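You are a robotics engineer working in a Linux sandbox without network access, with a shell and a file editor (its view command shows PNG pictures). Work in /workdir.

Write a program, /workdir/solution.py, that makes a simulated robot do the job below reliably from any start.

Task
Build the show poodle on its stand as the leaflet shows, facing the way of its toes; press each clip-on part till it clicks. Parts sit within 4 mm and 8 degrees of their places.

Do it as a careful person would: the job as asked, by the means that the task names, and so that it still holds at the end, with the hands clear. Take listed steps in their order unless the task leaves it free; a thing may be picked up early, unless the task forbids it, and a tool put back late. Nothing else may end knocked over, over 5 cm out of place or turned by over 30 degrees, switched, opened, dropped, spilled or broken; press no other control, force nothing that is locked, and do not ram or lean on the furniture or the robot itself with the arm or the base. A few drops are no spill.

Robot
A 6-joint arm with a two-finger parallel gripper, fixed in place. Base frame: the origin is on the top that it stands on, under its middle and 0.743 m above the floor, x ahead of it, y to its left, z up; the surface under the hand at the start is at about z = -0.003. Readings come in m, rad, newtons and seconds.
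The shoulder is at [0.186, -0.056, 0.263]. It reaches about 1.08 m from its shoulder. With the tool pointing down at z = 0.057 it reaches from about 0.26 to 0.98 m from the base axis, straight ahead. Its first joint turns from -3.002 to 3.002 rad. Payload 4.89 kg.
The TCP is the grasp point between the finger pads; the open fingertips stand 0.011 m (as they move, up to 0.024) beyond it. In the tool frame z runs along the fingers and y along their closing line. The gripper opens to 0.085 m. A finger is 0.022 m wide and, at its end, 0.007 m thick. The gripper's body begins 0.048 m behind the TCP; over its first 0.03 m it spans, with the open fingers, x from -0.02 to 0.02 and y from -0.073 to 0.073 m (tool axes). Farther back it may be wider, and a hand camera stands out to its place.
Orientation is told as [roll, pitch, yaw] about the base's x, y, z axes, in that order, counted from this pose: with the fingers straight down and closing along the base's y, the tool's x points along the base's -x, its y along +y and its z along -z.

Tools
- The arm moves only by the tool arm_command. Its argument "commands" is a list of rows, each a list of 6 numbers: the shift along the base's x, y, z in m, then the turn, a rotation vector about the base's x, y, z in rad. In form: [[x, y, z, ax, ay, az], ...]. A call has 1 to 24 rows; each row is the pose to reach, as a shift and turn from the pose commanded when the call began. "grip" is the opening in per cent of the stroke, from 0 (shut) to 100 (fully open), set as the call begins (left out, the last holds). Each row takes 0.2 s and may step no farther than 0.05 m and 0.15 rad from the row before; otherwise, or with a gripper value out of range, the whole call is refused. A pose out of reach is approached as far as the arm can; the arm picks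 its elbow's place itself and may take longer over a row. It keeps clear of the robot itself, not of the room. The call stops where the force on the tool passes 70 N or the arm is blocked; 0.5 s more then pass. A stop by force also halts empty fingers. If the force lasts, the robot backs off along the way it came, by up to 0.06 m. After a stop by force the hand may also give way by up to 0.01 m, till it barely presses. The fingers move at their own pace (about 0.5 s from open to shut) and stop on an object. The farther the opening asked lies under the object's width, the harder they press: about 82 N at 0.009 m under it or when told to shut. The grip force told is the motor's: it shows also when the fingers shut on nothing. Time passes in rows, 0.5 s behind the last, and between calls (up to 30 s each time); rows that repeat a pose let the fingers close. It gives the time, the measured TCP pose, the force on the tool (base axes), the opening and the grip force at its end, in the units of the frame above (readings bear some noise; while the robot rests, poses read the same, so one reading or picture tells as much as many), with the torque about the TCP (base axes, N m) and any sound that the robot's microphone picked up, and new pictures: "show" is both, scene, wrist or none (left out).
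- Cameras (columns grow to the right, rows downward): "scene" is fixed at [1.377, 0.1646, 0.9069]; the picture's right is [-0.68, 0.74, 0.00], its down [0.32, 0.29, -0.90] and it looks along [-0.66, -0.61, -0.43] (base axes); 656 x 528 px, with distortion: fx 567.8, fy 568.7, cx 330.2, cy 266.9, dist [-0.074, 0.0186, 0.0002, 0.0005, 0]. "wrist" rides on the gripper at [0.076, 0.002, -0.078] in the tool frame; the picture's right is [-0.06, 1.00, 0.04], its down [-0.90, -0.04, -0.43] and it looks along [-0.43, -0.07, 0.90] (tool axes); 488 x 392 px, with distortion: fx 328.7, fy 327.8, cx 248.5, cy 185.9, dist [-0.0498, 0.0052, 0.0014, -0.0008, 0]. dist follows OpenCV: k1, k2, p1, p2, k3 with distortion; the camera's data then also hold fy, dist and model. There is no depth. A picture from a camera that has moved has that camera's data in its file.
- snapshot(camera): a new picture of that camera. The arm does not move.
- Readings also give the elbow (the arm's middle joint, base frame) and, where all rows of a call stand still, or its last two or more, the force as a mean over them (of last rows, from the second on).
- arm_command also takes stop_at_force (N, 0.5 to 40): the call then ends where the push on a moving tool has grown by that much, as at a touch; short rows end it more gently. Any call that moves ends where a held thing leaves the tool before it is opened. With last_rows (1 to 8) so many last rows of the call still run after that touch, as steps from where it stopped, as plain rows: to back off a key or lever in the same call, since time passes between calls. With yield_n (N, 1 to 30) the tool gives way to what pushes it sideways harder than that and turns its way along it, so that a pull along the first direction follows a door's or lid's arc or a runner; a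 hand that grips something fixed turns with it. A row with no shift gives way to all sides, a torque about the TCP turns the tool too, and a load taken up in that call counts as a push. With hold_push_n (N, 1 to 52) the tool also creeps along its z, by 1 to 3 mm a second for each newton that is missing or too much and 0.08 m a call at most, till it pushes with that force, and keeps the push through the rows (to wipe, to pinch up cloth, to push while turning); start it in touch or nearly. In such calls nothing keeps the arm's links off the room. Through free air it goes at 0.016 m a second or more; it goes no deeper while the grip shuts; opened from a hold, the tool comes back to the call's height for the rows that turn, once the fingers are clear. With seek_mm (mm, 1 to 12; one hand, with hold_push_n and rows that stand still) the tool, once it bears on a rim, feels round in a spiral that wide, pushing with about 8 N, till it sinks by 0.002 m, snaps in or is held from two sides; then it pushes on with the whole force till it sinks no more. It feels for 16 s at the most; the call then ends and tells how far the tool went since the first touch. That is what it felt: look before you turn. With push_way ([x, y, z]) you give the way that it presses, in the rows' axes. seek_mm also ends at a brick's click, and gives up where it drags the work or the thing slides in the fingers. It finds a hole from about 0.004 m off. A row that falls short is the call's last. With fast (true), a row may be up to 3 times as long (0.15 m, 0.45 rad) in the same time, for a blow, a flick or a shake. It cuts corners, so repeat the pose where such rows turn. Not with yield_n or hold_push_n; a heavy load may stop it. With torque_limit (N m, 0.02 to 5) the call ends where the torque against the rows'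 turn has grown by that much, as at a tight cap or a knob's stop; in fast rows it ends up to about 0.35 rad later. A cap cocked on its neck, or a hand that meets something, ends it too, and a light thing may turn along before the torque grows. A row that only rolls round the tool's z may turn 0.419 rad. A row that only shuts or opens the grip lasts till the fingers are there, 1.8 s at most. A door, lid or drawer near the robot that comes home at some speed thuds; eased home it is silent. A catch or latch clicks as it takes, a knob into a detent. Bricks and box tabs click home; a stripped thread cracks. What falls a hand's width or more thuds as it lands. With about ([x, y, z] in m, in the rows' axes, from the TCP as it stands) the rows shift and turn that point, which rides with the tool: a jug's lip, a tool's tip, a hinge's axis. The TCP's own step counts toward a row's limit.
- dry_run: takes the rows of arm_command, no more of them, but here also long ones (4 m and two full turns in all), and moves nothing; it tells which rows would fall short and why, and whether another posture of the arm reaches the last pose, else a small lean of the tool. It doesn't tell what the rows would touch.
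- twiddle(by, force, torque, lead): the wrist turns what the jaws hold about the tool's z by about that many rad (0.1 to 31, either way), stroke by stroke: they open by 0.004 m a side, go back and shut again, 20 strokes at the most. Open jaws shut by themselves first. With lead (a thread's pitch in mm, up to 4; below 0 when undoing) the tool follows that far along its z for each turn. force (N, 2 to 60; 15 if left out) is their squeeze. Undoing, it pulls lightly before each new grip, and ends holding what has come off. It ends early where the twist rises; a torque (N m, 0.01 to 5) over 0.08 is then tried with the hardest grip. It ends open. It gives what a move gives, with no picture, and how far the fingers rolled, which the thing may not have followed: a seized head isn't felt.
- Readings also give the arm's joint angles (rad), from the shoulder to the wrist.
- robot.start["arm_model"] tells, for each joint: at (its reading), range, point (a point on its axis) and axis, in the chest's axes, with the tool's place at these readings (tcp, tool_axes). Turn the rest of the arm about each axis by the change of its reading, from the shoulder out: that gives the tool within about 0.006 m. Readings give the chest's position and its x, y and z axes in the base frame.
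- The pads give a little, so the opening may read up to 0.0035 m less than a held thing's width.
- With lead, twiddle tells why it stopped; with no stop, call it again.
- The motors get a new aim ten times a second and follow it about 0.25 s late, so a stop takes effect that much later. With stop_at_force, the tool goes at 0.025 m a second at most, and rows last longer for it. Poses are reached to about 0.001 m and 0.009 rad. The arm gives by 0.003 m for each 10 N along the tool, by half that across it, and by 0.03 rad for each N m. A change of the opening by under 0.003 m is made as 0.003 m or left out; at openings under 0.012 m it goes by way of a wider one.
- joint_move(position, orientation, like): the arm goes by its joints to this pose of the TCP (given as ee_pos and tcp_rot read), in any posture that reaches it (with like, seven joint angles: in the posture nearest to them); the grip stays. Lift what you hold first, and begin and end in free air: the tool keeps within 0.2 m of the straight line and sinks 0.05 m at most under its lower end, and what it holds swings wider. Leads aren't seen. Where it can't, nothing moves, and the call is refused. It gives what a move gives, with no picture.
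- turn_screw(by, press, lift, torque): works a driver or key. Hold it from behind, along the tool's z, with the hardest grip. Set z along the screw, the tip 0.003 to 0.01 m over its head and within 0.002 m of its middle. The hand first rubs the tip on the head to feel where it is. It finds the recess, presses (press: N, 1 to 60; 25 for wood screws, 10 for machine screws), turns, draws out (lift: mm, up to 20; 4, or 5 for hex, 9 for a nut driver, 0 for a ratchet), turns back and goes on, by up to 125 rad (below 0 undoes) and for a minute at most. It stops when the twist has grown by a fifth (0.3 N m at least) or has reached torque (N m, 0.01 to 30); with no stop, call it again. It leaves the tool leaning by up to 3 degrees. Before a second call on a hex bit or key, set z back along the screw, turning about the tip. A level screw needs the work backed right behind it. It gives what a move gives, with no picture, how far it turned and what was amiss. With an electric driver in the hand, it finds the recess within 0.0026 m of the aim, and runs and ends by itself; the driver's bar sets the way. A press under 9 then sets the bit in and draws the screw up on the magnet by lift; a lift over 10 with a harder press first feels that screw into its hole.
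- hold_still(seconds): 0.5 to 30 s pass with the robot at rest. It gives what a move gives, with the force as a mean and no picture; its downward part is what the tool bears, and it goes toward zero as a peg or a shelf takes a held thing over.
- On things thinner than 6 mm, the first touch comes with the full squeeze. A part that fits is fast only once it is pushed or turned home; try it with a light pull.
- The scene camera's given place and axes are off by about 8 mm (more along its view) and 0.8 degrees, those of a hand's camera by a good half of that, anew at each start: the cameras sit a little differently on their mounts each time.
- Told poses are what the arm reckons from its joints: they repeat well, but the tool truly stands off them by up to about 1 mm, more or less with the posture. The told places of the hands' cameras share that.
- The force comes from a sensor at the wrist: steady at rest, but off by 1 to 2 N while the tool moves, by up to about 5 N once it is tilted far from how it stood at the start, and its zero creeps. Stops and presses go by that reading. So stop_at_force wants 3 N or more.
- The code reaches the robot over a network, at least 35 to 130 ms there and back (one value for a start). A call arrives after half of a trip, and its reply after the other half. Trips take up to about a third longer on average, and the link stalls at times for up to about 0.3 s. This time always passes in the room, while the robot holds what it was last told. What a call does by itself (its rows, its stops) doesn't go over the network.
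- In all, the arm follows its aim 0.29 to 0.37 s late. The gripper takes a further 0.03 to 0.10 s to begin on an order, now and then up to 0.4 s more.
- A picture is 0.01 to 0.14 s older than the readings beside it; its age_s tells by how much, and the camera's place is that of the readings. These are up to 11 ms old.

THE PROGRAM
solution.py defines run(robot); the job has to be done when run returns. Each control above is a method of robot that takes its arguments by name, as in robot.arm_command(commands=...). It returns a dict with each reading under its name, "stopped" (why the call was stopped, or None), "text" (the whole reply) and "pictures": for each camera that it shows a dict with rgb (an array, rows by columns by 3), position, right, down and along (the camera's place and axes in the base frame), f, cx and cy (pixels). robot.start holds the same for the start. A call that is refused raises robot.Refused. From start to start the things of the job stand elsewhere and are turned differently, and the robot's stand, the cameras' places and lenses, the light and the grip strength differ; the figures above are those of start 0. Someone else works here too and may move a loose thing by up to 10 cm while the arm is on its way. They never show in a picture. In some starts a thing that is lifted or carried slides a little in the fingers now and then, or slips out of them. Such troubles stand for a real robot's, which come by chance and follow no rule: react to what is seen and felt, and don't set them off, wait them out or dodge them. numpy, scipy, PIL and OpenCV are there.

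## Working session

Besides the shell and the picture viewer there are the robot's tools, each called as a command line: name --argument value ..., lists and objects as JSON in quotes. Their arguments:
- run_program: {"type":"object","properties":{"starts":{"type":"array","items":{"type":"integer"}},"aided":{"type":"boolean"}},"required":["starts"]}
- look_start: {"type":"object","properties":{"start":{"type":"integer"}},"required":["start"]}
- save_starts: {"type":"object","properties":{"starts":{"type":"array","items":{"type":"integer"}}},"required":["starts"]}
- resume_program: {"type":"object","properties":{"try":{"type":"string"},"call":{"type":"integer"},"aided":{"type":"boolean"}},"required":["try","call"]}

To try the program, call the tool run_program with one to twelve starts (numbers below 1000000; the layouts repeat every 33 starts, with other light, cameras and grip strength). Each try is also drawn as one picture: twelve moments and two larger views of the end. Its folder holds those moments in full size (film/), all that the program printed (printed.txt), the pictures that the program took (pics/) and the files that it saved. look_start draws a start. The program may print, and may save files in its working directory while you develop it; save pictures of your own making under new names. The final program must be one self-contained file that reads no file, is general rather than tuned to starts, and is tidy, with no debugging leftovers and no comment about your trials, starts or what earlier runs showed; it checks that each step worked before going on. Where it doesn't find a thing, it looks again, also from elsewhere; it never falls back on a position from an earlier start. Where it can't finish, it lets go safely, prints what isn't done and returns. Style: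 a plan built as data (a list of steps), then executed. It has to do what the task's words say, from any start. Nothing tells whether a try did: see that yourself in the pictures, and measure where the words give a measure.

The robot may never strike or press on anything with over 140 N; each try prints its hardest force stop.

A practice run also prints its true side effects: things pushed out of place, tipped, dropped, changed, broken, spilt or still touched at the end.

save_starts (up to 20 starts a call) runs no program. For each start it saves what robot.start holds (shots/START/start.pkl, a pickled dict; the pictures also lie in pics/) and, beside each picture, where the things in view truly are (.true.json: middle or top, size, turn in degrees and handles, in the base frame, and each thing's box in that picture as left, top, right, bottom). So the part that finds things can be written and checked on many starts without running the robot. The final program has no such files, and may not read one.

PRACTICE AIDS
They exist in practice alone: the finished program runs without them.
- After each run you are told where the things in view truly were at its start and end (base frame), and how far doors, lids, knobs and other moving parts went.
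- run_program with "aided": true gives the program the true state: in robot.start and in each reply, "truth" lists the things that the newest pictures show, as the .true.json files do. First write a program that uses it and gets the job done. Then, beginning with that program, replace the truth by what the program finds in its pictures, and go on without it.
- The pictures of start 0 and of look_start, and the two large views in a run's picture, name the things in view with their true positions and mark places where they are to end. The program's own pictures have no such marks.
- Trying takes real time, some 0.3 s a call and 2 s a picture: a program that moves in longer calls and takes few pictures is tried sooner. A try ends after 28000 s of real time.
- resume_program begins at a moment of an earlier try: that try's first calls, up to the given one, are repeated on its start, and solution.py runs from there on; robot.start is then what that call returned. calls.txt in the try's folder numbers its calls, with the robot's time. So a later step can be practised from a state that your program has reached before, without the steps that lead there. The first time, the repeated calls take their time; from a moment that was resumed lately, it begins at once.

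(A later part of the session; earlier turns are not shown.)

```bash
                poses = [Pose(spot, turn(yaw * EZ)) @ rest.pose for yaw in np.arange(16) * np.pi / 8]
                for pose, opening in self.placings(poses, 0.025)[:3]:
                    if arm.travel(pose.shifted(0.025 * EZ) @ arm.load.pose.inverse()):
                        self.lookout.measure_load(arm.picture())
                        tool = self.tool_for(pose) if up is ups[0] else pose @ load.pose.inverse()
                        if arm.follow([tool.shifted(4 * MM * EZ)], 0.004, stop_at_force=4):
                            arm.follow([tool.shifted(-0.5 * MM * EZ)], 0.001, stop_at_force=3)
                        self.room.loose.append(self.let_go(opening, 0.045))
                        self.last_seen = spot
                        return
        raise Trouble(f"there is no place to put the {load.kind.name} down")

    def tool_for(self, seat):
        """The tool pose that brings the held part to the seat; a round part keeps its turn."""
        held = self.arm.held
        R = seat.R if held.kind.jaws else swing(held.axis, seat.R[:, 2]) @ held.pose.R
        return Pose(seat.p, R) @ self.arm.load.pose.inverse()

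    def seat(self, step):
        carrier = next(thing for thing in self.room.built if thing.kind is step.carrier)
        return Pose(carrier.world(np.array(step.seat) * MM), carrier.pose.R)

    def fit(self, step):
        """Sets the held part on its pin and pushes it home; False if this grasp does not allow it."""
        arm, room = self.arm, self.room
        entry, clear = step.entry * MM * room.scale, step.clear * MM * room.scale
        yaws = [0] if step.kind.jaws else np.arange(36) * np.pi / 18
        for pose, opening in self.placings([self.seat(step) @ Pose(R=turn(yaw * EZ)) for yaw in yaws], clear + 0.015)[:8]:
            if arm.travel(pose.shifted((clear + 0.015) * EZ) @ arm.load.pose.inverse()):
                break
        else:
            return False
        for height in (entry + 0.004, entry + 0.003):
            view = arm.picture()
            self.lookout.measure_load(view)
            if not self.lookout.measure_model([view], [arm.held]):
                raise Trouble("the stand has moved")
            home = self.tool_for(self.seat(step))
            arm.settle(home.shifted(height * EZ))
        arm.follow([home.shifted((entry - 0.007) * EZ)], 0.001, stop_at_force=4)
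        if arm.pose.p[2] - home.p[2] > entry - 0.005:
            arm.rest(4, hold_push_n=8, seek_mm=4)
        arm.follow([home.shifted(0.003 * EZ)], 0.003, stop_at_force=8)
        arm.follow([home.shifted(-0.003 * EZ)], 0.001, stop_at_force=4)
        if step.kind.clips:
            for _ in range(12):
                if "click" in arm.reading["text"] or arm.force[2] > 55:
                    break
                arm.command([[0, 0, -0.001, 0, 0, 0], [0, 0, -0.002, 0, 0, 0]])
        arm.command([[0, 0, max(arm.force[2] - 2, 0) * 0.0003, 0, 0, 0]])
        thing = self.let_go(opening, 0.05)
        thing.pose = self.seat(step)
        room.built.append(thing)
        return True


def run(robot):
    builder = Builder(robot)
    builder.lookout.survey([step.kind for step in PLAN])
    for step in PLAN:
        builder.carry_out(step)
E
cat > dev/debug.py <<'E'


# ======== development wrapper (not part of the final program) ========
import pickle, time, sys, traceback, os
np.set_printoptions(precision=1, suppress=True, linewidth=200)
cv2.setNumThreads(1)
class Spy:
    def __init__(s, robot, start=None, n=0):
        s.r, s.start, s.Refused, s.n, s.truth, s.pics, s.t = robot, start or robot.start, robot.Refused, n, robot.start.get('truth') or [], [], 0
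        s.f = open('trace.txt', 'w')
    def log(s, *a): print(*a, file=s.f, flush=True)
    def __getattr__(s, name):
        def call(**k):
            r = getattr(s.r, name)(**k); s.n += 1
            if r.get('truth'): s.truth = r['truth']
            if name == 'snapshot':
                a = getattr(B[0], 'arm', None) if B else None
                s.pics.append(dict(n=s.n, cam=k['camera'], pic=r['pictures'][k['camera']], truth=r.get('truth'), reading={x: y for x, y in (a.reading if a else s.start).items() if x != 'pictures'}, who=[f.name for f in traceback.extract_stack()[-7:-1]]))
                s.log(f'  #{s.n} pic', s.pics[-1]['who'][-2])
            elif name == 'dry_run':
                if 'would fall short' in r: s.log(f'  #{s.n} dry', r['text'][:130])
            else:
                s.t = r['t']
                extra = {x: y for x, y in r.items() if x not in ('text', 't', 'ee_pos', 'tcp_rot', 'contact_force', 'torque', 'finger_gap', 'grasp_force', 'joint angles', 'elbow', 'chest position', 'chest axes', 'truth', 'pictures') and not x.startswith('joints allow') and y is not None}
                s.log(f'  #{s.n} t{r["t"]:.0f}', len(k.get('commands', [])), np.array(k['commands'][-1][:3]) * 1e3 if 'commands' in k else name, {x: round(y, 1) if isinstance(y, float) else y for x, y in k.items() if x != 'commands'} or '', '->', np.array(r['ee_pos']) * 1e3, 'F', r['contact_force'], 'gap %.1f/%.0f' % (r['finger_gap'] * 1e3, r['grasp_force']), extra or '')
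            return r
        return call
B = []; FITS = []
def dump(t): return (t.kind.name, t.pose.p, t.pose.R, t.scale)
def terr(t):
    c = [u for u in B[0].arm.robot.truth if t.kind.name in u['name']]
    if not c: return ''
    u = min(c, key=lambda u: length(t.centre - u['centre']))
    return f'err {(t.centre - u["centre"]) * 1e3} truetilt {u["tilt"]}'
def tilt(t): return np.degrees(angle_between(t.axis, EZ))
def note(tag, t):
    a = B[0].arm; FITS.append((a.robot.n, tag, dump(t), [dump(o) for o in a.room.things if o is not t], a.camera.correction.p, a.camera.correction.R))
def wrap(cls, name, before=None, after=None):
    if not hasattr(cls, name): return
    f = getattr(cls, name)
    def g(self, *a, **k):
        c = before(self, *a, **k) if before else None
        r = f(self, *a, **k)
        if after: after(self, c, r, *a, **k)
        return r
    setattr(cls, name, g)
def L(*a): B[0].arm.robot.log(*a)
exec(HOOKS)
def save_state(b, k):
    r = b.room
    pickle.dump(dict(n=b.arm.robot.n, start={x: y for x, y in b.arm.robot.start.items()}, bench=r.bench, scale=r.scale, pegs=r.pegs, mats=[(m.pose.p, m.pose.R, m.half) for m in r.mats], leaf=(r.leaflet.kind.points, r.leaflet.pose.p, r.leaflet.pose.R),
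                     built=[dump(t) for t in r.built], loose=[dump(t) for t in r.loose], cam=(b.arm.camera.correction.p, b.arm.camera.correction.R, b.arm.camera.white), mount=(b.arm.mount.p, b.arm.mount.R), reading={x: y for x, y in b.arm.reading.items() if x != 'pictures'}), open(f'state{k}.pkl', 'wb'))
KINDS = {k.name: k for k in list(globals().values()) if isinstance(k, Kind)}
def undump(d): return Thing(KINDS[d[0]], Pose(d[1], d[2]), d[3])
def load_state(b, s):
    r = b.room; r.bench, r.scale, r.pegs = s['bench'], s['scale'], s['pegs']
    for p, R, h in s['mats']:
        m = Mat.__new__(Mat); m.pose, m.half = Pose(p, R), h; r.mats.append(m)
    r.leaflet = Thing(Kind('leaflet', [Piece(s['leaf'][0] / MM, 'steel')]), Pose(*s['leaf'][1:]))
    r.built, r.loose = [undump(d) for d in s['built']], [undump(d) for d in s['loose']]
    b.arm.camera.correction, b.arm.camera.white = Pose(*s['cam'][:2]), s['cam'][2]
real_run = run
def run(robot):
    s = pickle.load(open(f'/workdir/runs/{RESUME[0]}/state{RESUME[1]}.pkl', 'rb')) if RESUME else None
    spy = Spy(robot, {**s['start'], **{x: y for x, y in s['reading'].items()}} if s else None, s['n'] if s else 0)
    wrap(Builder, '__init__', lambda self, r: B.append(self))
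    first = RESUME[1] if RESUME else 0
    if s: Lookout.survey = lambda self, w: load_state(B[0], s)
    all_steps = list(PLAN); PLAN[:] = PLAN[first:LAST]
    def pre(self, step):
        k = all_steps.index(step); save_state(self, k); L(f'STEP {k} {step.kind.name} call {spy.n} t {spy.t:.0f} cpu {time.process_time():.0f}')
    wrap(Builder, 'carry_out', pre)
    try:
        real_run(spy)
    except Exception:
        L(traceback.format_exc()); print(traceback.format_exc()[-500:])
    finally:
        try: save_state(B[0], 'end'); epilogue(B[0])
        except Exception: L(traceback.format_exc())
        L(f'END call {spy.n} t {spy.t:.0f} cpu {time.process_time():.0f}')
        pickle.dump((spy.pics, FITS), open('log.pkl', 'wb'))
E
cat > dev/hooks.py <<'E'
def _survey(self, c, r, w):
    a = self.arm; st = self.room.built[0]
    L('SURVEY scale %.4f bench %.1f' % (self.room.scale, self.room.bench * 1e3), 'corr', a.camera.correction.p * 1e3, np.degrees(rotvec_of(a.camera.correction.R)).round(2).tolist(), len(self.room.loose), 'parts', len(self.room.pegs) // 8, 'pegs')
    for t in self.room.things: L('   s', t.kind.name, t.centre * 1e3, 'tilt %.0f' % tilt(t), terr(t)); note('survey', t)
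wrap(Lookout, 'survey', None, _survey)
def _measure(self, c, r, t):
    L(' measure', t.kind.name, t.centre * 1e3, 'moved', (t.centre - c) * 1e3, 'tilt %.0f' % tilt(t), terr(t), 'like %.2f views %d' % (likeness(t, r, self.room.things), len(r)) if r else 'GONE'); note('measure', t)
wrap(Lookout, 'measure', lambda self, t: t.centre, _measure)
def _load(self, c, r, v, *a, **k):
    t = self.arm.load
    L(' load d', (t.centre - c.centre) * 1e3, 'base d', (t.pose.p - c.pose.p) * 1e3, 'rot', np.degrees(rotvec_of(t.pose.R @ c.pose.R.T)), 'slant %.1f' % np.degrees(angle_between(t.axis, -EZ)), 'agree %.2f' % agreement(self.arm.held, [v]), terr(self.arm.held)); note('load', self.arm.held)
wrap(Lookout, 'measure_load', lambda self, v, *a, **k: self.arm.load.at(self.arm.load.pose), _load)
def _model(self, c, r, v, o=()):
    t = self.room.built[0]
    L(' model d', (t.pose.p - c.p) * 1e3, 'yaw %.2f' % np.degrees(rotvec_of(t.pose.R @ c.R.T))[2], 'agree %.2f' % agreement(self.room.model(), v, o), r, terr(t)); note('model', t)
wrap(Lookout, 'measure_model', lambda self, *a: self.room.built[0].pose, _model)
_g = grasps
def grasps(t, arm, *a):
    t0 = time.process_time(); r = _g(t, arm, *a)
    L(' grasps', len(r), ['w%.1f o%.1f m%.1f tilt%.0f slant%.0f' % (g.width * 1e3, g.opening * 1e3, g.merit, np.degrees(angle_between(g.tool.R[:, 2], -EZ)), np.degrees(angle_between(g.tool.R[:, 2], -t.axis))) for g in r[:1]], 'cpu %.1f' % (time.process_time() - t0)); return r
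for _n in ('set_down', 'fit', 'let_go', 'recover', 'thread', 'press', 'confirm'): wrap(Builder, _n, lambda self, *a, _n=_n, **k: L(' ' + _n))
wrap(Lookout, 'search', lambda self, *a: L(' SEARCH', a[0].name, a[1:]))
wrap(Builder, 'tool_for', None, lambda self, c, r, s: L(' home', r.p * 1e3))
_ti = Trouble.__init__
def _tr(self, *a): Exception.__init__(self, *a); L(' TROUBLE', *a)
Trouble.__init__ = _tr
def epilogue(b):
    st = b.room.built[0]
    if b.arm.load: return
    V = b.arm.look(st.world([0, 0, .15]), .3, 4, (.9, 1.2))
    for t in b.room.built:
        u = t.at(t.pose); adjust([u], V, ties(.005, .05), [o for o in b.room.things if o is not t], (6, 4, 2.5, 2)); note('final', u)
        L('   f', t.kind.name, st.local(u.pose.p) * 1e3, 'd', (u.centre - t.centre) * 1e3, 'tilt %.1f' % tilt(u), 'agree %.2f' % agreement(u, V, [o for o in b.room.things if o is not t]), terr(t))
E
cat > dev/build.sh <<'E'
#!/bin/bash
# usage: build.sh final | build.sh [LAST] [RUN STEP]
cd /workdir
if [ "$1" = final ]; then cat src/*.py > solution.py; exit; fi
R=None; [ -n "$2" ] && R="('$2',$3)" && python3 -c "import pickle;print('resume call',pickle.load(open('runs/$2/state$3.pkl','rb'))['n'])"
(cat src/*.py; echo; echo "LAST=${1:-18}; RESUME=$R"; echo 'HOOKS=r"""'; cat dev/hooks.py; echo '"""'; cat dev/debug.py) > solution.py
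python3 -c "import solution"
E
chmod +x dev/build.sh; dev/build.sh 6; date
```

```text
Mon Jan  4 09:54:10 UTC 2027
```

run_program --starts '[0]' --aided true

```text
start 0: the program ran to its end; ended at 580 s after 377 calls; force stops 0; side effects: none; picture: runs/008_start0/film.png
truly, at the start (base frame, m): poodle stand middle [0.265, -0.501, 0.035], turned -64.0 degrees; ankle cuff middle [0.19, -0.93, 0.01], turned -118.0 degrees; ankle cuff middle [0.286, -0.845, 0.018], turned -71.0 degrees; ankle cuff middle [0.185, -0.82, 0.018], turned -35.0 degrees; ankle cuff middle [0.254, -0.68, 0.018], turned -95.0 degrees; poodle body middle [0.348, -0.786, 0.055], turned 0.0 degrees; poodle neck middle [0.395, -0.321, 0.024], turned -88.0 degrees; mane ring middle [0.439, -0.197, 0.015], turned -165.0 degrees; model collar middle [0.288, -0.176, 0.01], turned -2.0 degrees; foreleg middle [0.192, -0.648, 0.016], turned -112.0 degrees; foreleg middle [0.093, -0.749, 0.007], turned -102.0 degrees; hind leg middle [0.159, -0.793, 0.018], turned -61.0 degrees; hind leg middle [0.05, -0.856, 0.01], turned -46.0 degrees; poodle head middle [0.342, -0.24, 0.029], turned -20.0 degrees; poodle ear middle [0.171, -0.181, 0.008], turned -29.0 degrees; poodle ear middle [0.322, -0.319, 0.015], turned 55.0 degrees
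truly, at the end (base frame, m): poodle stand middle [0.265, -0.501, 0.035], turned -64.0 degrees; ankle cuff middle [0.227, -0.463, 0.04], turned 32.0 degrees; ankle cuff middle [0.273, -0.554, 0.04], turned -131.0 degrees; ankle cuff middle [0.303, -0.54, 0.04], turned 16.0 degrees; ankle cuff middle [0.257, -0.448, 0.04], turned -132.0 degrees; poodle body middle [0.354, -0.786, 0.055], turned -3.0 degrees; poodle neck middle [0.395, -0.322, 0.024], turned -88.0 degrees; mane ring middle [0.439, -0.197, 0.015], turned -165.0 degrees; model collar middle [0.288, -0.176, 0.01], turned -2.0 degrees; foreleg middle [0.193, -0.649, 0.016], turned -141.0 degrees; foreleg middle [0.093, -0.749, 0.007], turned -102.0 degrees; hind leg middle [0.257, -0.448, 0.088], turned 35.0 degrees; hind leg middle [0.227, -0.463, 0.088], turned -56.0 degrees; poodle head middle [0.342, -0.24, 0.029], turned -20.0 degrees; poodle ear middle [0.171, -0.181, 0.008], turned -29.0 degrees; poodle ear middle [0.322, -0.319, 0.015], turned 55.0 degrees
```

```bash
cd /workdir && wc -l src/*.py dev/*.py && cat dev/build.sh && wc runs/008_start0/trace.txt
```

```text
    87 src/00_head.py
    46 src/10_solids.py
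   132 src/15_parts.py
   234 src/20_vision.py
    55 src/30_mats.py
   186 src/32_find.py
    77 src/40_kin.py
    26 src/42_hand.py
    89 src/44_room.py
   164 src/46_arm.py
   163 src/50_survey.py
   247 src/60_build.py
    81 dev/debug.py
    14 dev/draw.py
    63 dev/exp_survey.py
   110 dev/fitshape.py
    13 dev/geo.py
    33 dev/hooks.py
    34 dev/lib0.py
     4 dev/load.py
    16 dev/mont.py
    33 dev/t_find.py
    16 dev/things0.py
    14 dev/tr.py
  1937 total
#!/bin/bash
# usage: build.sh final | build.sh [LAST] [RUN STEP]
cd /workdir
if [ "$1" = final ]; then cat src/*.py > solution.py; exit; fi
R=None; [ -n "$2" ] && R="('$2',$3)" && python3 -c "import pickle;print('resume call',pickle.load(open('runs/$2/state$3.pkl','rb'))['n'])"
(cat src/*.py; echo; echo "LAST=${1:-18}; RESUME=$R"; echo 'HOOKS=r"""'; cat dev/hooks.py; echo '"""'; cat dev/debug.py) > solution.py
python3 -c "import solution"
  428  7471 38795 runs/008_start0/trace.txt
```

```bash
cd /workdir && cat src/00_head.py src/10_solids.py src/15_parts.py
```

```text
"""Builds the show poodle on its stand, as its leaflet shows.

The hand camera surveys the bench and is calibrated on what it sees. Parts are found by fitting
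the outlines of their shapes to the pictures. A part that lies is first stood up on a free spot;
then it is taken from above, measured in the hand, set on its pin and pressed home.
"""
import itertools
from collections import namedtuple
from functools import cached_property

import cv2
import numpy as np
from scipy import ndimage
from scipy.spatial import ConvexHull, cKDTree
from scipy.spatial.transform import Rotation

MM = 0.001
EX, EY, EZ = np.eye(3)
TOOL_DOWN = np.diag([-1.0, 1.0, -1.0])


class Trouble(Exception):
    """A step did not work out."""


# ---------------------------------------------------------------------------------- geometry

def unit(v):
    v = np.asarray(v, float)
    return v / np.maximum(np.linalg.norm(v, axis=-1, keepdims=True), 1e-12)


def length(v):
    return np.linalg.norm(v, axis=-1)


def turn(rotvec):
    return Rotation.from_rotvec(rotvec).as_matrix()


def rotvec_of(matrix):
    return Rotation.from_matrix(matrix).as_rotvec()


def heading(angle):
    return np.array([np.cos(angle), np.sin(angle), 0.0])


def bearing(v):
    return float(np.arctan2(v[1], v[0]))


def angle_between(a, b):
    return float(np.arccos(np.clip(unit(a) @ unit(b), -1, 1)))


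def swing(a, b):
    """The shortest rotation that takes direction a to direction b."""
    axis = np.cross(a, b)
    if length(axis) < 1e-9:
        axis = np.cross(a, EX if abs(unit(a)[0]) < 0.9 else EY)
    return turn(unit(axis) * angle_between(a, b))


class Pose:
    """A rigid transform."""

    def __init__(self, p=(0, 0, 0), R=None):
        self.p = np.array(p, float)
        self.R = np.eye(3) if R is None else np.array(R, float)

    def __matmul__(self, other):
        return Pose(self.p + self.R @ other.p, self.R @ other.R)

    def __call__(self, points):
        return np.asarray(points) @ self.R.T + self.p

    def inverse(self):
        return Pose(-self.R.T @ self.p, self.R.T)

    def shifted(self, shift):
        return Pose(self.p + shift, self.R)

    def towards(self, other, share):
        return Pose(self.p + share * (other.p - self.p), turn(share * rotvec_of(other.R @ self.R.T)) @ self.R)


# ------------------------------------------------------------------------------------ shapes

class Piece:
    """A convex piece of a shape, given in mm. With `facing` it is the flat mouth of a bore."""

    def __init__(self, points, colour, facing=None):
        self.points = np.asarray(points, float) * MM
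        self.colour = colour
        self.facing = facing
        self.centre = (self.points.min(0) + self.points.max(0)) / 2
        self.radius = length(self.points - self.centre).max()

    @cached_property
    def planes(self):
        return np.unique(ConvexHull(self.points).equations.round(6), axis=0)


def lathe(profile, colour, at=(0, 0, 0), axis=EZ, facing=None, sides=32):
    """A turned piece from its (height, radius) pairs."""
    angles = np.arange(sides) * 2 * np.pi / sides
    rings = [np.c_[r * np.cos(angles), r * np.sin(angles), np.full(sides, z)] for z, r in profile]
    return Piece(np.vstack(rings) @ swing(EZ, axis).T + at, colour, facing)


def ball(radius, half_height, middle, colour, low=-np.inf, high=np.inf, at=(0, 0, 0), rings=11):
    """A spheroid round height `middle`, cut off at the heights `low` and `high`."""
    ends = np.arcsin(np.clip((np.array([low, high]) - middle) / half_height, -0.999, 0.999))
    return lathe([(middle + half_height * np.sin(a), radius * np.cos(a)) for a in np.linspace(*ends, rings)], colour, at)


def pin(radius, low, high, colour="steel", at=(0, 0, 0)):
    return lathe([(low, radius), (high - radius, radius), (high, radius / 2)], colour, at, sides=16)


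def mouth(radius, height, side):
    return lathe([(height, radius)], "bore", facing=side * EZ)


def block(xs, ys, zs, colour):
    return Piece(list(itertools.product(xs, ys, zs)), colour)


def joined(pieces):
    return Piece(np.vstack([piece.points for piece in pieces]) / MM, pieces[0].colour)


class Kind:
    """A sort of part: upright, its axis is z and its underside lies at z = 0.

    grip: height (mm) at which it is taken; leans: angles (degrees) of its axis in its ways of
    resting; jaws: closing directions (degrees), where it is not round; clips: whether it clicks.
    """

    def __init__(self, name, pieces, grip=0, leans=(0,), jaws=None, clips=False, reversible=False):
        self.name, self.pieces, self.grip = name, pieces, grip * MM
        self.leans, self.jaws, self.clips, self.reversible = leans, jaws, clips, reversible
        self.colour = pieces[0].colour
        self.points = np.vstack([piece.points for piece in pieces])
        self.centre = (self.points.min(0) + self.points.max(0)) / 2
        self.radius = length(self.points - self.centre).max()

    @cached_property
    def cloud(self):
        """Points all over the surface, a few mm apart."""
        points, spacing = [], max(2.5 * MM, self.radius / 30)
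        for piece in self.pieces:
            if piece.facing is None:
                for a, b, c in piece.points[ConvexHull(piece.points).simplices]:
                    shares = np.linspace(0, 1, int(max(length(b - a), length(c - a), length(c - b)) * 1.5 / spacing) + 2)
                    u, v = (grid.reshape(-1, 1) for grid in np.meshgrid(shares, shares))
                    points.append(a + u * (b - a) + u * v * (c - b))
        points = np.vstack(points)
        return points[np.unique((points / spacing).round(), axis=0, return_index=True)[1]]


def stand_pieces():
    pieces = [joined([lathe([(3.2, 15), (15, 15)], "plate", (x, y, 0)) for x in (-89.6, 89.6) for y in (-39.7, 39.7)])]
    for x, y in FEET:
        pieces += [lathe([(15, 12), (19.6, 13.8), (30, 9.8), (32.5, 9)], "pink", (x, y, 0)), pin(3, 32.5, 82, at=(x, y, 0))]
        pieces += [ball(5.35, 5.35, 19.3, "pink", at=(x + ahead, y + aside, 0), rings=7)
                   for ahead, aside in ((15.6, 0), (12.8, 7), (12.8, -7))]
    return pieces


def body_pieces():
    sections = [(-83.5, 7, 6, 38), (-80, 15, 13, 37.5), (-72, 24, 19.5, 36.5), (-58, 27.5, 22.5, 36), (-40, 26, 21, 37.2),
                (-20, 22.5, 18.4, 39), (0, 24.2, 21.4, 36.5), (20, 27, 24.6, 34.3), (40, 28.6, 25, 34.6),
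                (58, 28.5, 25, 35), (72, 24.3, 22, 36), (80, 17.6, 16.5, 36.4), (85.3, 9.5, 7, 37)]
    angles = np.arange(32) * np.pi / 16
    rings = [np.c_[np.full(32, x), wide * np.cos(angles), z + high * np.sin(angles)] for x, wide, high, z in sections]
    return ([Piece(np.vstack(rings[a:b + 1]), "pink") for a, b in ((6, 12), (5, 6), (4, 5), (0, 4))]
            + [lathe([(0, 10.8), (30, 10.8)], "pink", (x, y, 0)) for x, y in FEET]
            + [lathe([(45, 16), (57.5, 16)], "pink", (58, 0, 0)), pin(4, 57.5, 115.5, at=(58, 0, 0)),
               lathe([(45, 8.7), (57.5, 8.7)], "pink", (-68, 0, 0)), pin(2.6, 57.5, 70.5, at=(-68, 0, 0))])


def head_pieces():
    return [lathe([(0, 14.4), (8.7, 21), (20, 23), (32, 20.2), (39.8, 13.2)], "pink"),
            lathe([(10, 13.4), (52.2, 8.55)], "pink", (0, 0, 15.4), EX), block((-5, 5), (-41, 41), (0, 2.6), "pink"),
            pin(2.6, 39.8, 52), pin(2.6, 2.6, 20.6, at=(0, 36, 0)), pin(2.6, 2.6, 20.6, at=(0, -36, 0)),
            ball(4, 4, 18.4, "steel", at=(53.2, 0, 0), rings=7)]


def leg_pieces(thigh):
    return [lathe(thigh, "pink"), lathe([(0, 8.6), thigh[0]], "pink"), pin(3.6, 62, 74.4, "pink"), mouth(3.4, 0, -1)]


def ring_pieces(outside, bore, height):
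    return [outside, mouth(bore, height, 1), mouth(bore, 0, -1)]


FEET = ((-55, 18), (-55, -18), (55, 18), (55, -18))
STAND = Kind("stand", stand_pieces(), jaws=())
CUFF = Kind("ankle cuff", ring_pieces(ball(16.9, 18.3, 14, "yellow", 0, 28), 3.3, 28), 14, (0, 90), reversible=True)
HIND_LEG = Kind("hind leg", leg_pieces([(27.2, 8.6), (43.5, 15.25), (54.2, 16.6), (62.2, 13.9)]), 50, (0, 82), clips=True)
FORELEG = Kind("foreleg", leg_pieces([(26.4, 8.6), (58.2, 11), (62.1, 10.6)]), 50, (0, 88), clips=True)
BODY = Kind("body", body_pieces(), 36, jaws=(90, -90), clips=True)
NECK = Kind("neck", ring_pieces(lathe([(0, 11), (42, 11)], "pink"), 4.35, 42), 25, (0, 90), reversible=True)
MANE = Kind("mane ring", ring_pieces(ball(29.15, 16.75, 11, "yellow", 0, 22), 11.5, 22), 11, reversible=True)
COLLAR = Kind("collar", ring_pieces(lathe([(0, 16.55), (11, 16.55)], "red"), 11.5, 11), 7, (0, 90), reversible=True)
HEAD = Kind("head", head_pieces(), 20, jaws=(63, -63, 117, -117), clips=True)
EAR = Kind("ear", [ball(12.1, 21.9, 16.4, "yellow", 0), mouth(3, 0, -1)], 17, (0, 88), clips=True)
TOPKNOT = Kind("topknot", [ball(21.4, 16.1, 12, "yellow", 0), mouth(3, 0, -1)], 12, (0, 180), clips=True)
TAIL = Kind("tail", [lathe([(0, 7.05), (19.7, 6.6), (36, 5.1)], "pink"), pin(2.6, 36, 47), mouth(3, 0, -1)], 16, (0, 91),
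            clips=True)
POMPOM = Kind("pompom", [ball(15, 15, 12.5, "yellow", 0), mouth(3, 0, -1)], 12.5, (0, 90, 135, 180), clips=True)


class Thing:
    """A part of some kind, at a pose and in the kit's size."""

    def __init__(self, kind, pose, scale=1.0):
        self.kind, self.pose, self.scale = kind, pose, scale
        self.pieces = kind.pieces

    def at(self, pose):
        return Thing(self.kind, pose, self.scale)

    def world(self, points):
        return self.pose(np.asarray(points) * self.scale)

    def local(self, points):
        return self.pose.inverse()(points) / self.scale

    @property
    def centre(self):
        return self.world(self.kind.centre)

    @property
    def axis(self):
        return self.pose.R[:, 2]

    @property
    def cloud(self):
        return self.world(self.kind.cloud)

    def nudge(self, shift, rotvec=(0, 0, 0), growth=0.0):
        centre, R = self.centre + shift, turn(rotvec) @ self.pose.R
        self.scale += growth
        self.pose = Pose(centre - R @ self.kind.centre * self.scale, R)

    def shows_in(self, view):
        return bool(view.holds(view.project(self.world(self.kind.points[::8]))).any())

    def overlaps(self, other, eye):
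        a, b = self.centre - eye, other.centre - eye
        return angle_between(a, b) < 1.2 * (self.kind.radius / length(a) + other.kind.radius / length(b))

    def contains(self, points, margin=0.0):
        local = self.local(points)
        inside = np.zeros(len(local), bool)
        for piece in self.pieces:
            near = length(local - piece.centre) < piece.radius + margin
            if piece.facing is None and near.any():
                inside[near] |= (local[near] @ piece.planes[:, :3].T + piece.planes[:, 3]).max(1) < margin
        return inside
```

```bash
cd /workdir && cat src/60_build.py
```

```text
# ----------------------------------------------------------------------------------- building

# A step puts a part on `seat` (mm, in the frame of the part `carrier`). It meets its pin `entry` mm
# above the seat, and is clear of everything `clear` mm above it.
Step = namedtuple("Step", "kind carrier seat entry clear")

PLAN = [
    *[Step(CUFF, STAND, (x, y, 32.5), 49.5, 49.5) for x, y in FEET],
    *[Step(HIND_LEG, STAND, (x, y, 60.5), 21.5, 21.5) for x, y in FEET[:2]],
    *[Step(FORELEG, STAND, (x, y, 60.5), 21.5, 21.5) for x, y in FEET[2:]],
    Step(BODY, STAND, (0, 0, 122.5), 12.5, 12.5),
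    Step(NECK, BODY, (58, 0, 57.5), 58, 58),
    Step(MANE, BODY, (58, 0, 57.5), 42, 58),
    Step(COLLAR, BODY, (58, 0, 79.5), 20, 36),
    Step(HEAD, BODY, (58, 0, 99.5), 16, 16),
    *[Step(EAR, HEAD, (0, y, 2.6), 18, 40) for y in (36, -36)],
    Step(TOPKNOT, HEAD, (0, 0, 39.8), 12.2, 12.2),
    Step(TAIL, BODY, (-68, 0, 57.5), 13, 13),
    Step(POMPOM, TAIL, (0, 0, 36), 11, 11),
]

Grasp = namedtuple("Grasp", "tool width opening merit")
MAX_SLANT = np.radians(33)


def jaw_frames(thing):
    """Tool axes for taking the thing, each with the point to take it at and a handicap."""
    kind, axis = thing.kind, thing.axis
    point = thing.world(kind.grip * EZ)
    if kind.jaws:
        lines = [(thing.pose.R @ turn(roll * EX) @ heading(np.radians(jaw)), point, 6 * abs(roll))
                 for jaw in kind.jaws for roll in (0, 0.25, -0.25, 0.5, -0.5)]
    elif abs(axis[2]) > 0.8:
        lines = [(thing.pose.R @ heading(angle), point, 0) for angle in np.arange(24) * np.pi / 12]
    else:
        level = unit(np.cross(axis, EZ))
        lines = [(side * turn(roll * axis) @ level, point, 5 * abs(roll)) for side in (1, -1) for roll in (0, 0.2, -0.2, 0.4, -0.4)]
        if kind.radius < 0.03:
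            lines += [(side * axis, thing.centre, 2) for side in (1, -1)]
    for line, place, handicap in lines:
        down = -axis if axis[2] > 0.8 else unit(line * line[2] - EZ)
        for pitch in np.radians([0, 12, -12, 22, -22, 31, -31, 45, -45, 60, -60]):
            z = turn(pitch * line) @ unit(down - line * (down @ line))
            yield np.c_[np.cross(line, z), line, z], place, handicap


def grasps(thing, arm):
    """Ways to take the thing, the best first: with room round the fingers, and fit to set it upright."""
    obstacles, cloud, found = arm.room.obstacles(thing), thing.cloud, []
    for R, point, handicap in jaw_frames(thing):
        slant = angle_between(R[:, 2], -thing.axis)
        for depth in MM * np.array([9, 6, 3.5, 1.5, -0.5]):
            local = (cloud - point) @ R
            width = np.ptp(local[(np.abs(local[:, 0]) < 0.011) & (np.abs(local[:, 2] - depth + 0.018) < 0.019), 1])
            tool = Pose(point + R[:, 2] * (depth - tip_reach(min(width, STROKE))), R)
            if width > STROKE - 0.008 or arm.linkage.joints(tool) is None:
                break
            if obstacles.above(tool, width, obstacles.floor)[0] < 0.5 * MM:
                continue
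            can_stand = min(obstacles.above(thing.pose.inverse() @ tool, width + 0.01, lambda points: 0)) > 0.5 * MM
            stages = 0 if slant < MAX_SLANT and can_stand else 1 if can_stand else 2
            merit = (-handicap - 5 * stages - 4 * min(slant, MAX_SLANT) - 1.5 * angle_between(R[:, 2], -EZ)
                     - 0.1 * (9 - depth / MM) - 0.4 * max(3.5 - depth / MM, 0) - 0.15 * arm.effort(tool))
            found.append(Grasp(tool, width, None, merit))
    rated = []
    for grasp in sorted(found, key=lambda grasp: -grasp.merit):
        if len(rated) > 40 and grasp.merit + 8 < max(other.merit for other in rated) - 3:
            break
        shut = obstacles.to_hand(grasp.tool, grasp.width)
        if shut < -4 * MM:
            continue
        back = backed_off(grasp.tool, 0.025)
        spare, opening = max((min(arm.clearance(grasp.tool, gap, obstacles), obstacles.to_hand(back, gap),
                                  obstacles.to_points(grasp.tool, gap, cloud), shut, 4 * MM), gap)
                             for gap in np.minimum(grasp.width + MM * np.array([16, 10, 6]), STROKE))
        if spare > -4 * MM:
            rated.append(grasp._replace(opening=opening, merit=grasp.merit + 2 * spare / MM + 4 * min(spare / MM, 0)))
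    return sorted(rated, key=lambda grasp: -grasp.merit)


def backed_off(tool, distance):
    return tool.shifted(-distance * tool.R[:, 2])


class Builder:
    """Carries out the steps."""

    def __init__(self, robot):
        self.room = Room()
        self.arm = Arm(robot, self.room)
        self.lookout = Lookout(self.arm, self.room)
        self.last_seen = None

    def carry_out(self, step):
        reason = "it could not be stood upright"
        for _ in range(10):
            try:
                self.pick(*self.choose(step.kind))
                if angle_between(self.arm.load.axis, -EZ) < MAX_SLANT + 0.05 and self.fit(step):
                    return
                self.set_down()
            except Trouble as trouble:
                print(trouble)
                raise
        raise Trouble(reason)

    def choose(self, kind):
        """A loose part of this kind, freshly measured, with its pictures."""
        for _ in range(6):
            parts = [thing for thing in self.room.loose if thing.kind is kind]
            thing = min(parts, key=self.awkwardness) if parts else self.lookout.search(kind, self.last_seen)
            if thing is None:
                break
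            self.last_seen = thing.centre
            views = self.lookout.measure(thing)
            if views:
                return thing, views
        raise Trouble(f"no {kind.name} was found")

    def awkwardness(self, thing):
        crowd = [other.cloud for other in self.room.things if other is not thing]
        space = cKDTree(np.vstack(crowd)).query(thing.cloud)[0].min()
        return length(thing.centre) - 10 * min(space, 0.03) - (thing.axis[2] > 0.9)

    def pick(self, thing, views):
        arm = self.arm
        for grasp in grasps(thing, arm)[:60]:
            rise = max(-grasp.tool.inverse()(thing.cloud)[:, 2].min() + tip_reach(grasp.opening), 0)
            ready = backed_off(grasp.tool, min(rise, 0.045) + 0.012)
            if arm.travel(ready, grasp.opening):
                break
        else:
            raise Trouble(f"there is no way to take the {thing.kind.name}")
        view, seen = arm.picture(), thing.at(thing.pose)
        others = [other for other in self.room.things if other is not thing]
        adjust([seen], views + [view], ties(2 * MM, 0.03), others, (4, 2.5, 2))
        if agreement(seen, [view], others) < 0.45:
            raise Trouble(f"the {thing.kind.name} has moved")
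        goal = grasp.tool.shifted(seen.centre - thing.centre)
        thing.pose = seen.pose
        if not arm.follow([goal], 0.004, stop_at_force=6):
            raise Trouble(f"the fingers met something beside the {thing.kind.name}")
        arm.settle(goal)
        arm.grip(grasp.width - 0.011)
        if abs(arm.gap - grasp.width + 1.5 * MM) > 5 * MM or arm.reading["grasp_force"] < 15:
            arm.grip(grasp.opening)
            raise Trouble(f"the fingers did not close on the {thing.kind.name}")
        self.room.loose.remove(thing)
        arm.load = thing.at(arm.pose.inverse() @ thing.pose)
        arm.load.nudge(-EY * arm.load.world(thing.kind.grip * EZ))
        arm.follow([arm.pose.shifted(0.016 * EZ)], 0.006)
        arm.follow(arm.linkage.sweep(arm.joints, arm.raised(arm.pose, arm.pose.p[2] + 0.03)), 0.015)
        self.lookout.measure_load(arm.picture())

    def let_go(self, opening, rise):
        """Opens the fingers and draws the hand back from the part; gives the part."""
        arm = self.arm
        thing, arm.load = arm.held, None
        arm.grip(opening)
        arm.follow([backed_off(arm.pose, rise)], 0.01)
        return thing

    def placings(self, poses, rise):
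        """Those of the held part's poses that leave room for the hand: (pose, opening), the best first."""
        arm, obstacles, rated = self.arm, self.room.obstacles(), []
        for pose in poses:
            tool = pose @ arm.load.pose.inverse()
            effort = max(arm.effort(tool), arm.effort(tool.shifted(rise * EZ)), arm.effort(backed_off(tool, 0.05)))
            if effort < np.inf:
                gap = min(arm.gap + 0.012, STROKE)
                spare = min(arm.clearance(at, gap, obstacles) for at in (tool, tool.shifted(rise * EZ), backed_off(tool, 0.03)))
                spare = min(spare, obstacles.to_hand(tool, arm.gap))
                if spare > 0:
                    rated.append((min(spare, 8 * MM) / MM - 0.4 * effort, pose, gap))
        return [entry[1:] for entry in sorted(rated, key=lambda entry: -entry[0])]

    def set_down(self):
        """Puts the held part on a free spot: upright if the grasp allows, else as it rests best."""
        arm, load = self.arm, self.arm.load
        level = unit(np.cross(load.axis, EY)) if abs(load.axis[1]) < 0.7 else EZ
        ups = [load.axis] + [np.cos(lean) * load.axis - np.sin(lean) * level * np.sign(level[2])
                             for lean in np.radians(load.kind.leans[1:])]
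        for up in ups:
            rest = load.at(Pose(R=swing(up, EZ) @ load.pose.R))
            rest.nudge(-np.r_[rest.centre[:2], rest.cloud[:, 2].min()])
            for spot in self.room.free_spots(length(rest.cloud[:, :2]).max(), arm.pose.p, arm.linkage.base):
                poses = [Pose(spot, turn(yaw * EZ)) @ rest.pose for yaw in np.arange(16) * np.pi / 8]
                for pose, opening in self.placings(poses, 0.025)[:3]:
                    if arm.travel(pose.shifted(0.025 * EZ) @ arm.load.pose.inverse()):
                        self.lookout.measure_load(arm.picture())
                        tool = self.tool_for(pose) if up is ups[0] else pose @ load.pose.inverse()
                        if arm.follow([tool.shifted(4 * MM * EZ)], 0.004, stop_at_force=4):
                            arm.follow([tool.shifted(-0.5 * MM * EZ)], 0.001, stop_at_force=3)
                        self.room.loose.append(self.let_go(opening, 0.045))
                        self.last_seen = spot
                        return
        raise Trouble(f"there is no place to put the {load.kind.name} down")

    def tool_for(self, seat):
        """The tool pose that brings the held part to the seat; a round part keeps its turn."""
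        held = self.arm.held
        R = seat.R if held.kind.jaws else swing(held.axis, seat.R[:, 2]) @ held.pose.R
        return Pose(seat.p, R) @ self.arm.load.pose.inverse()

    def seat(self, step):
        carrier = next(thing for thing in self.room.built if thing.kind is step.carrier)
        return Pose(carrier.world(np.array(step.seat) * MM), carrier.pose.R)

    def fit(self, step):
        """Sets the held part on its pin and pushes it home; False if this grasp does not allow it."""
        arm, room = self.arm, self.room
        entry, clear = step.entry * MM * room.scale, step.clear * MM * room.scale
        yaws = [0] if step.kind.jaws else np.arange(36) * np.pi / 18
        for pose, opening in self.placings([self.seat(step) @ Pose(R=turn(yaw * EZ)) for yaw in yaws], clear + 0.015)[:8]:
            if arm.travel(pose.shifted((clear + 0.015) * EZ) @ arm.load.pose.inverse()):
                break
        else:
            return False
        for height in (entry + 0.004, entry + 0.003):
            view = arm.picture()
            self.lookout.measure_load(view)
            if not self.lookout.measure_model([view], [arm.held]):
                raise Trouble("the stand has moved")
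            home = self.tool_for(self.seat(step))
            arm.settle(home.shifted(height * EZ))
        arm.follow([home.shifted((entry - 0.007) * EZ)], 0.001, stop_at_force=4)
        if arm.pose.p[2] - home.p[2] > entry - 0.005:
            arm.rest(4, hold_push_n=8, seek_mm=4)
        arm.follow([home.shifted(0.003 * EZ)], 0.003, stop_at_force=8)
        arm.follow([home.shifted(-0.003 * EZ)], 0.001, stop_at_force=4)
        if step.kind.clips:
            for _ in range(12):
                if "click" in arm.reading["text"] or arm.force[2] > 55:
                    break
                arm.command([[0, 0, -0.001, 0, 0, 0], [0, 0, -0.002, 0, 0, 0]])
        arm.command([[0, 0, max(arm.force[2] - 2, 0) * 0.0003, 0, 0, 0]])
        thing = self.let_go(opening, 0.05)
        thing.pose = self.seat(step)
        room.built.append(thing)
        return True


def run(robot):
    builder = Builder(robot)
    builder.lookout.survey([step.kind for step in PLAN])
    for step in PLAN:
        builder.carry_out(step)
```

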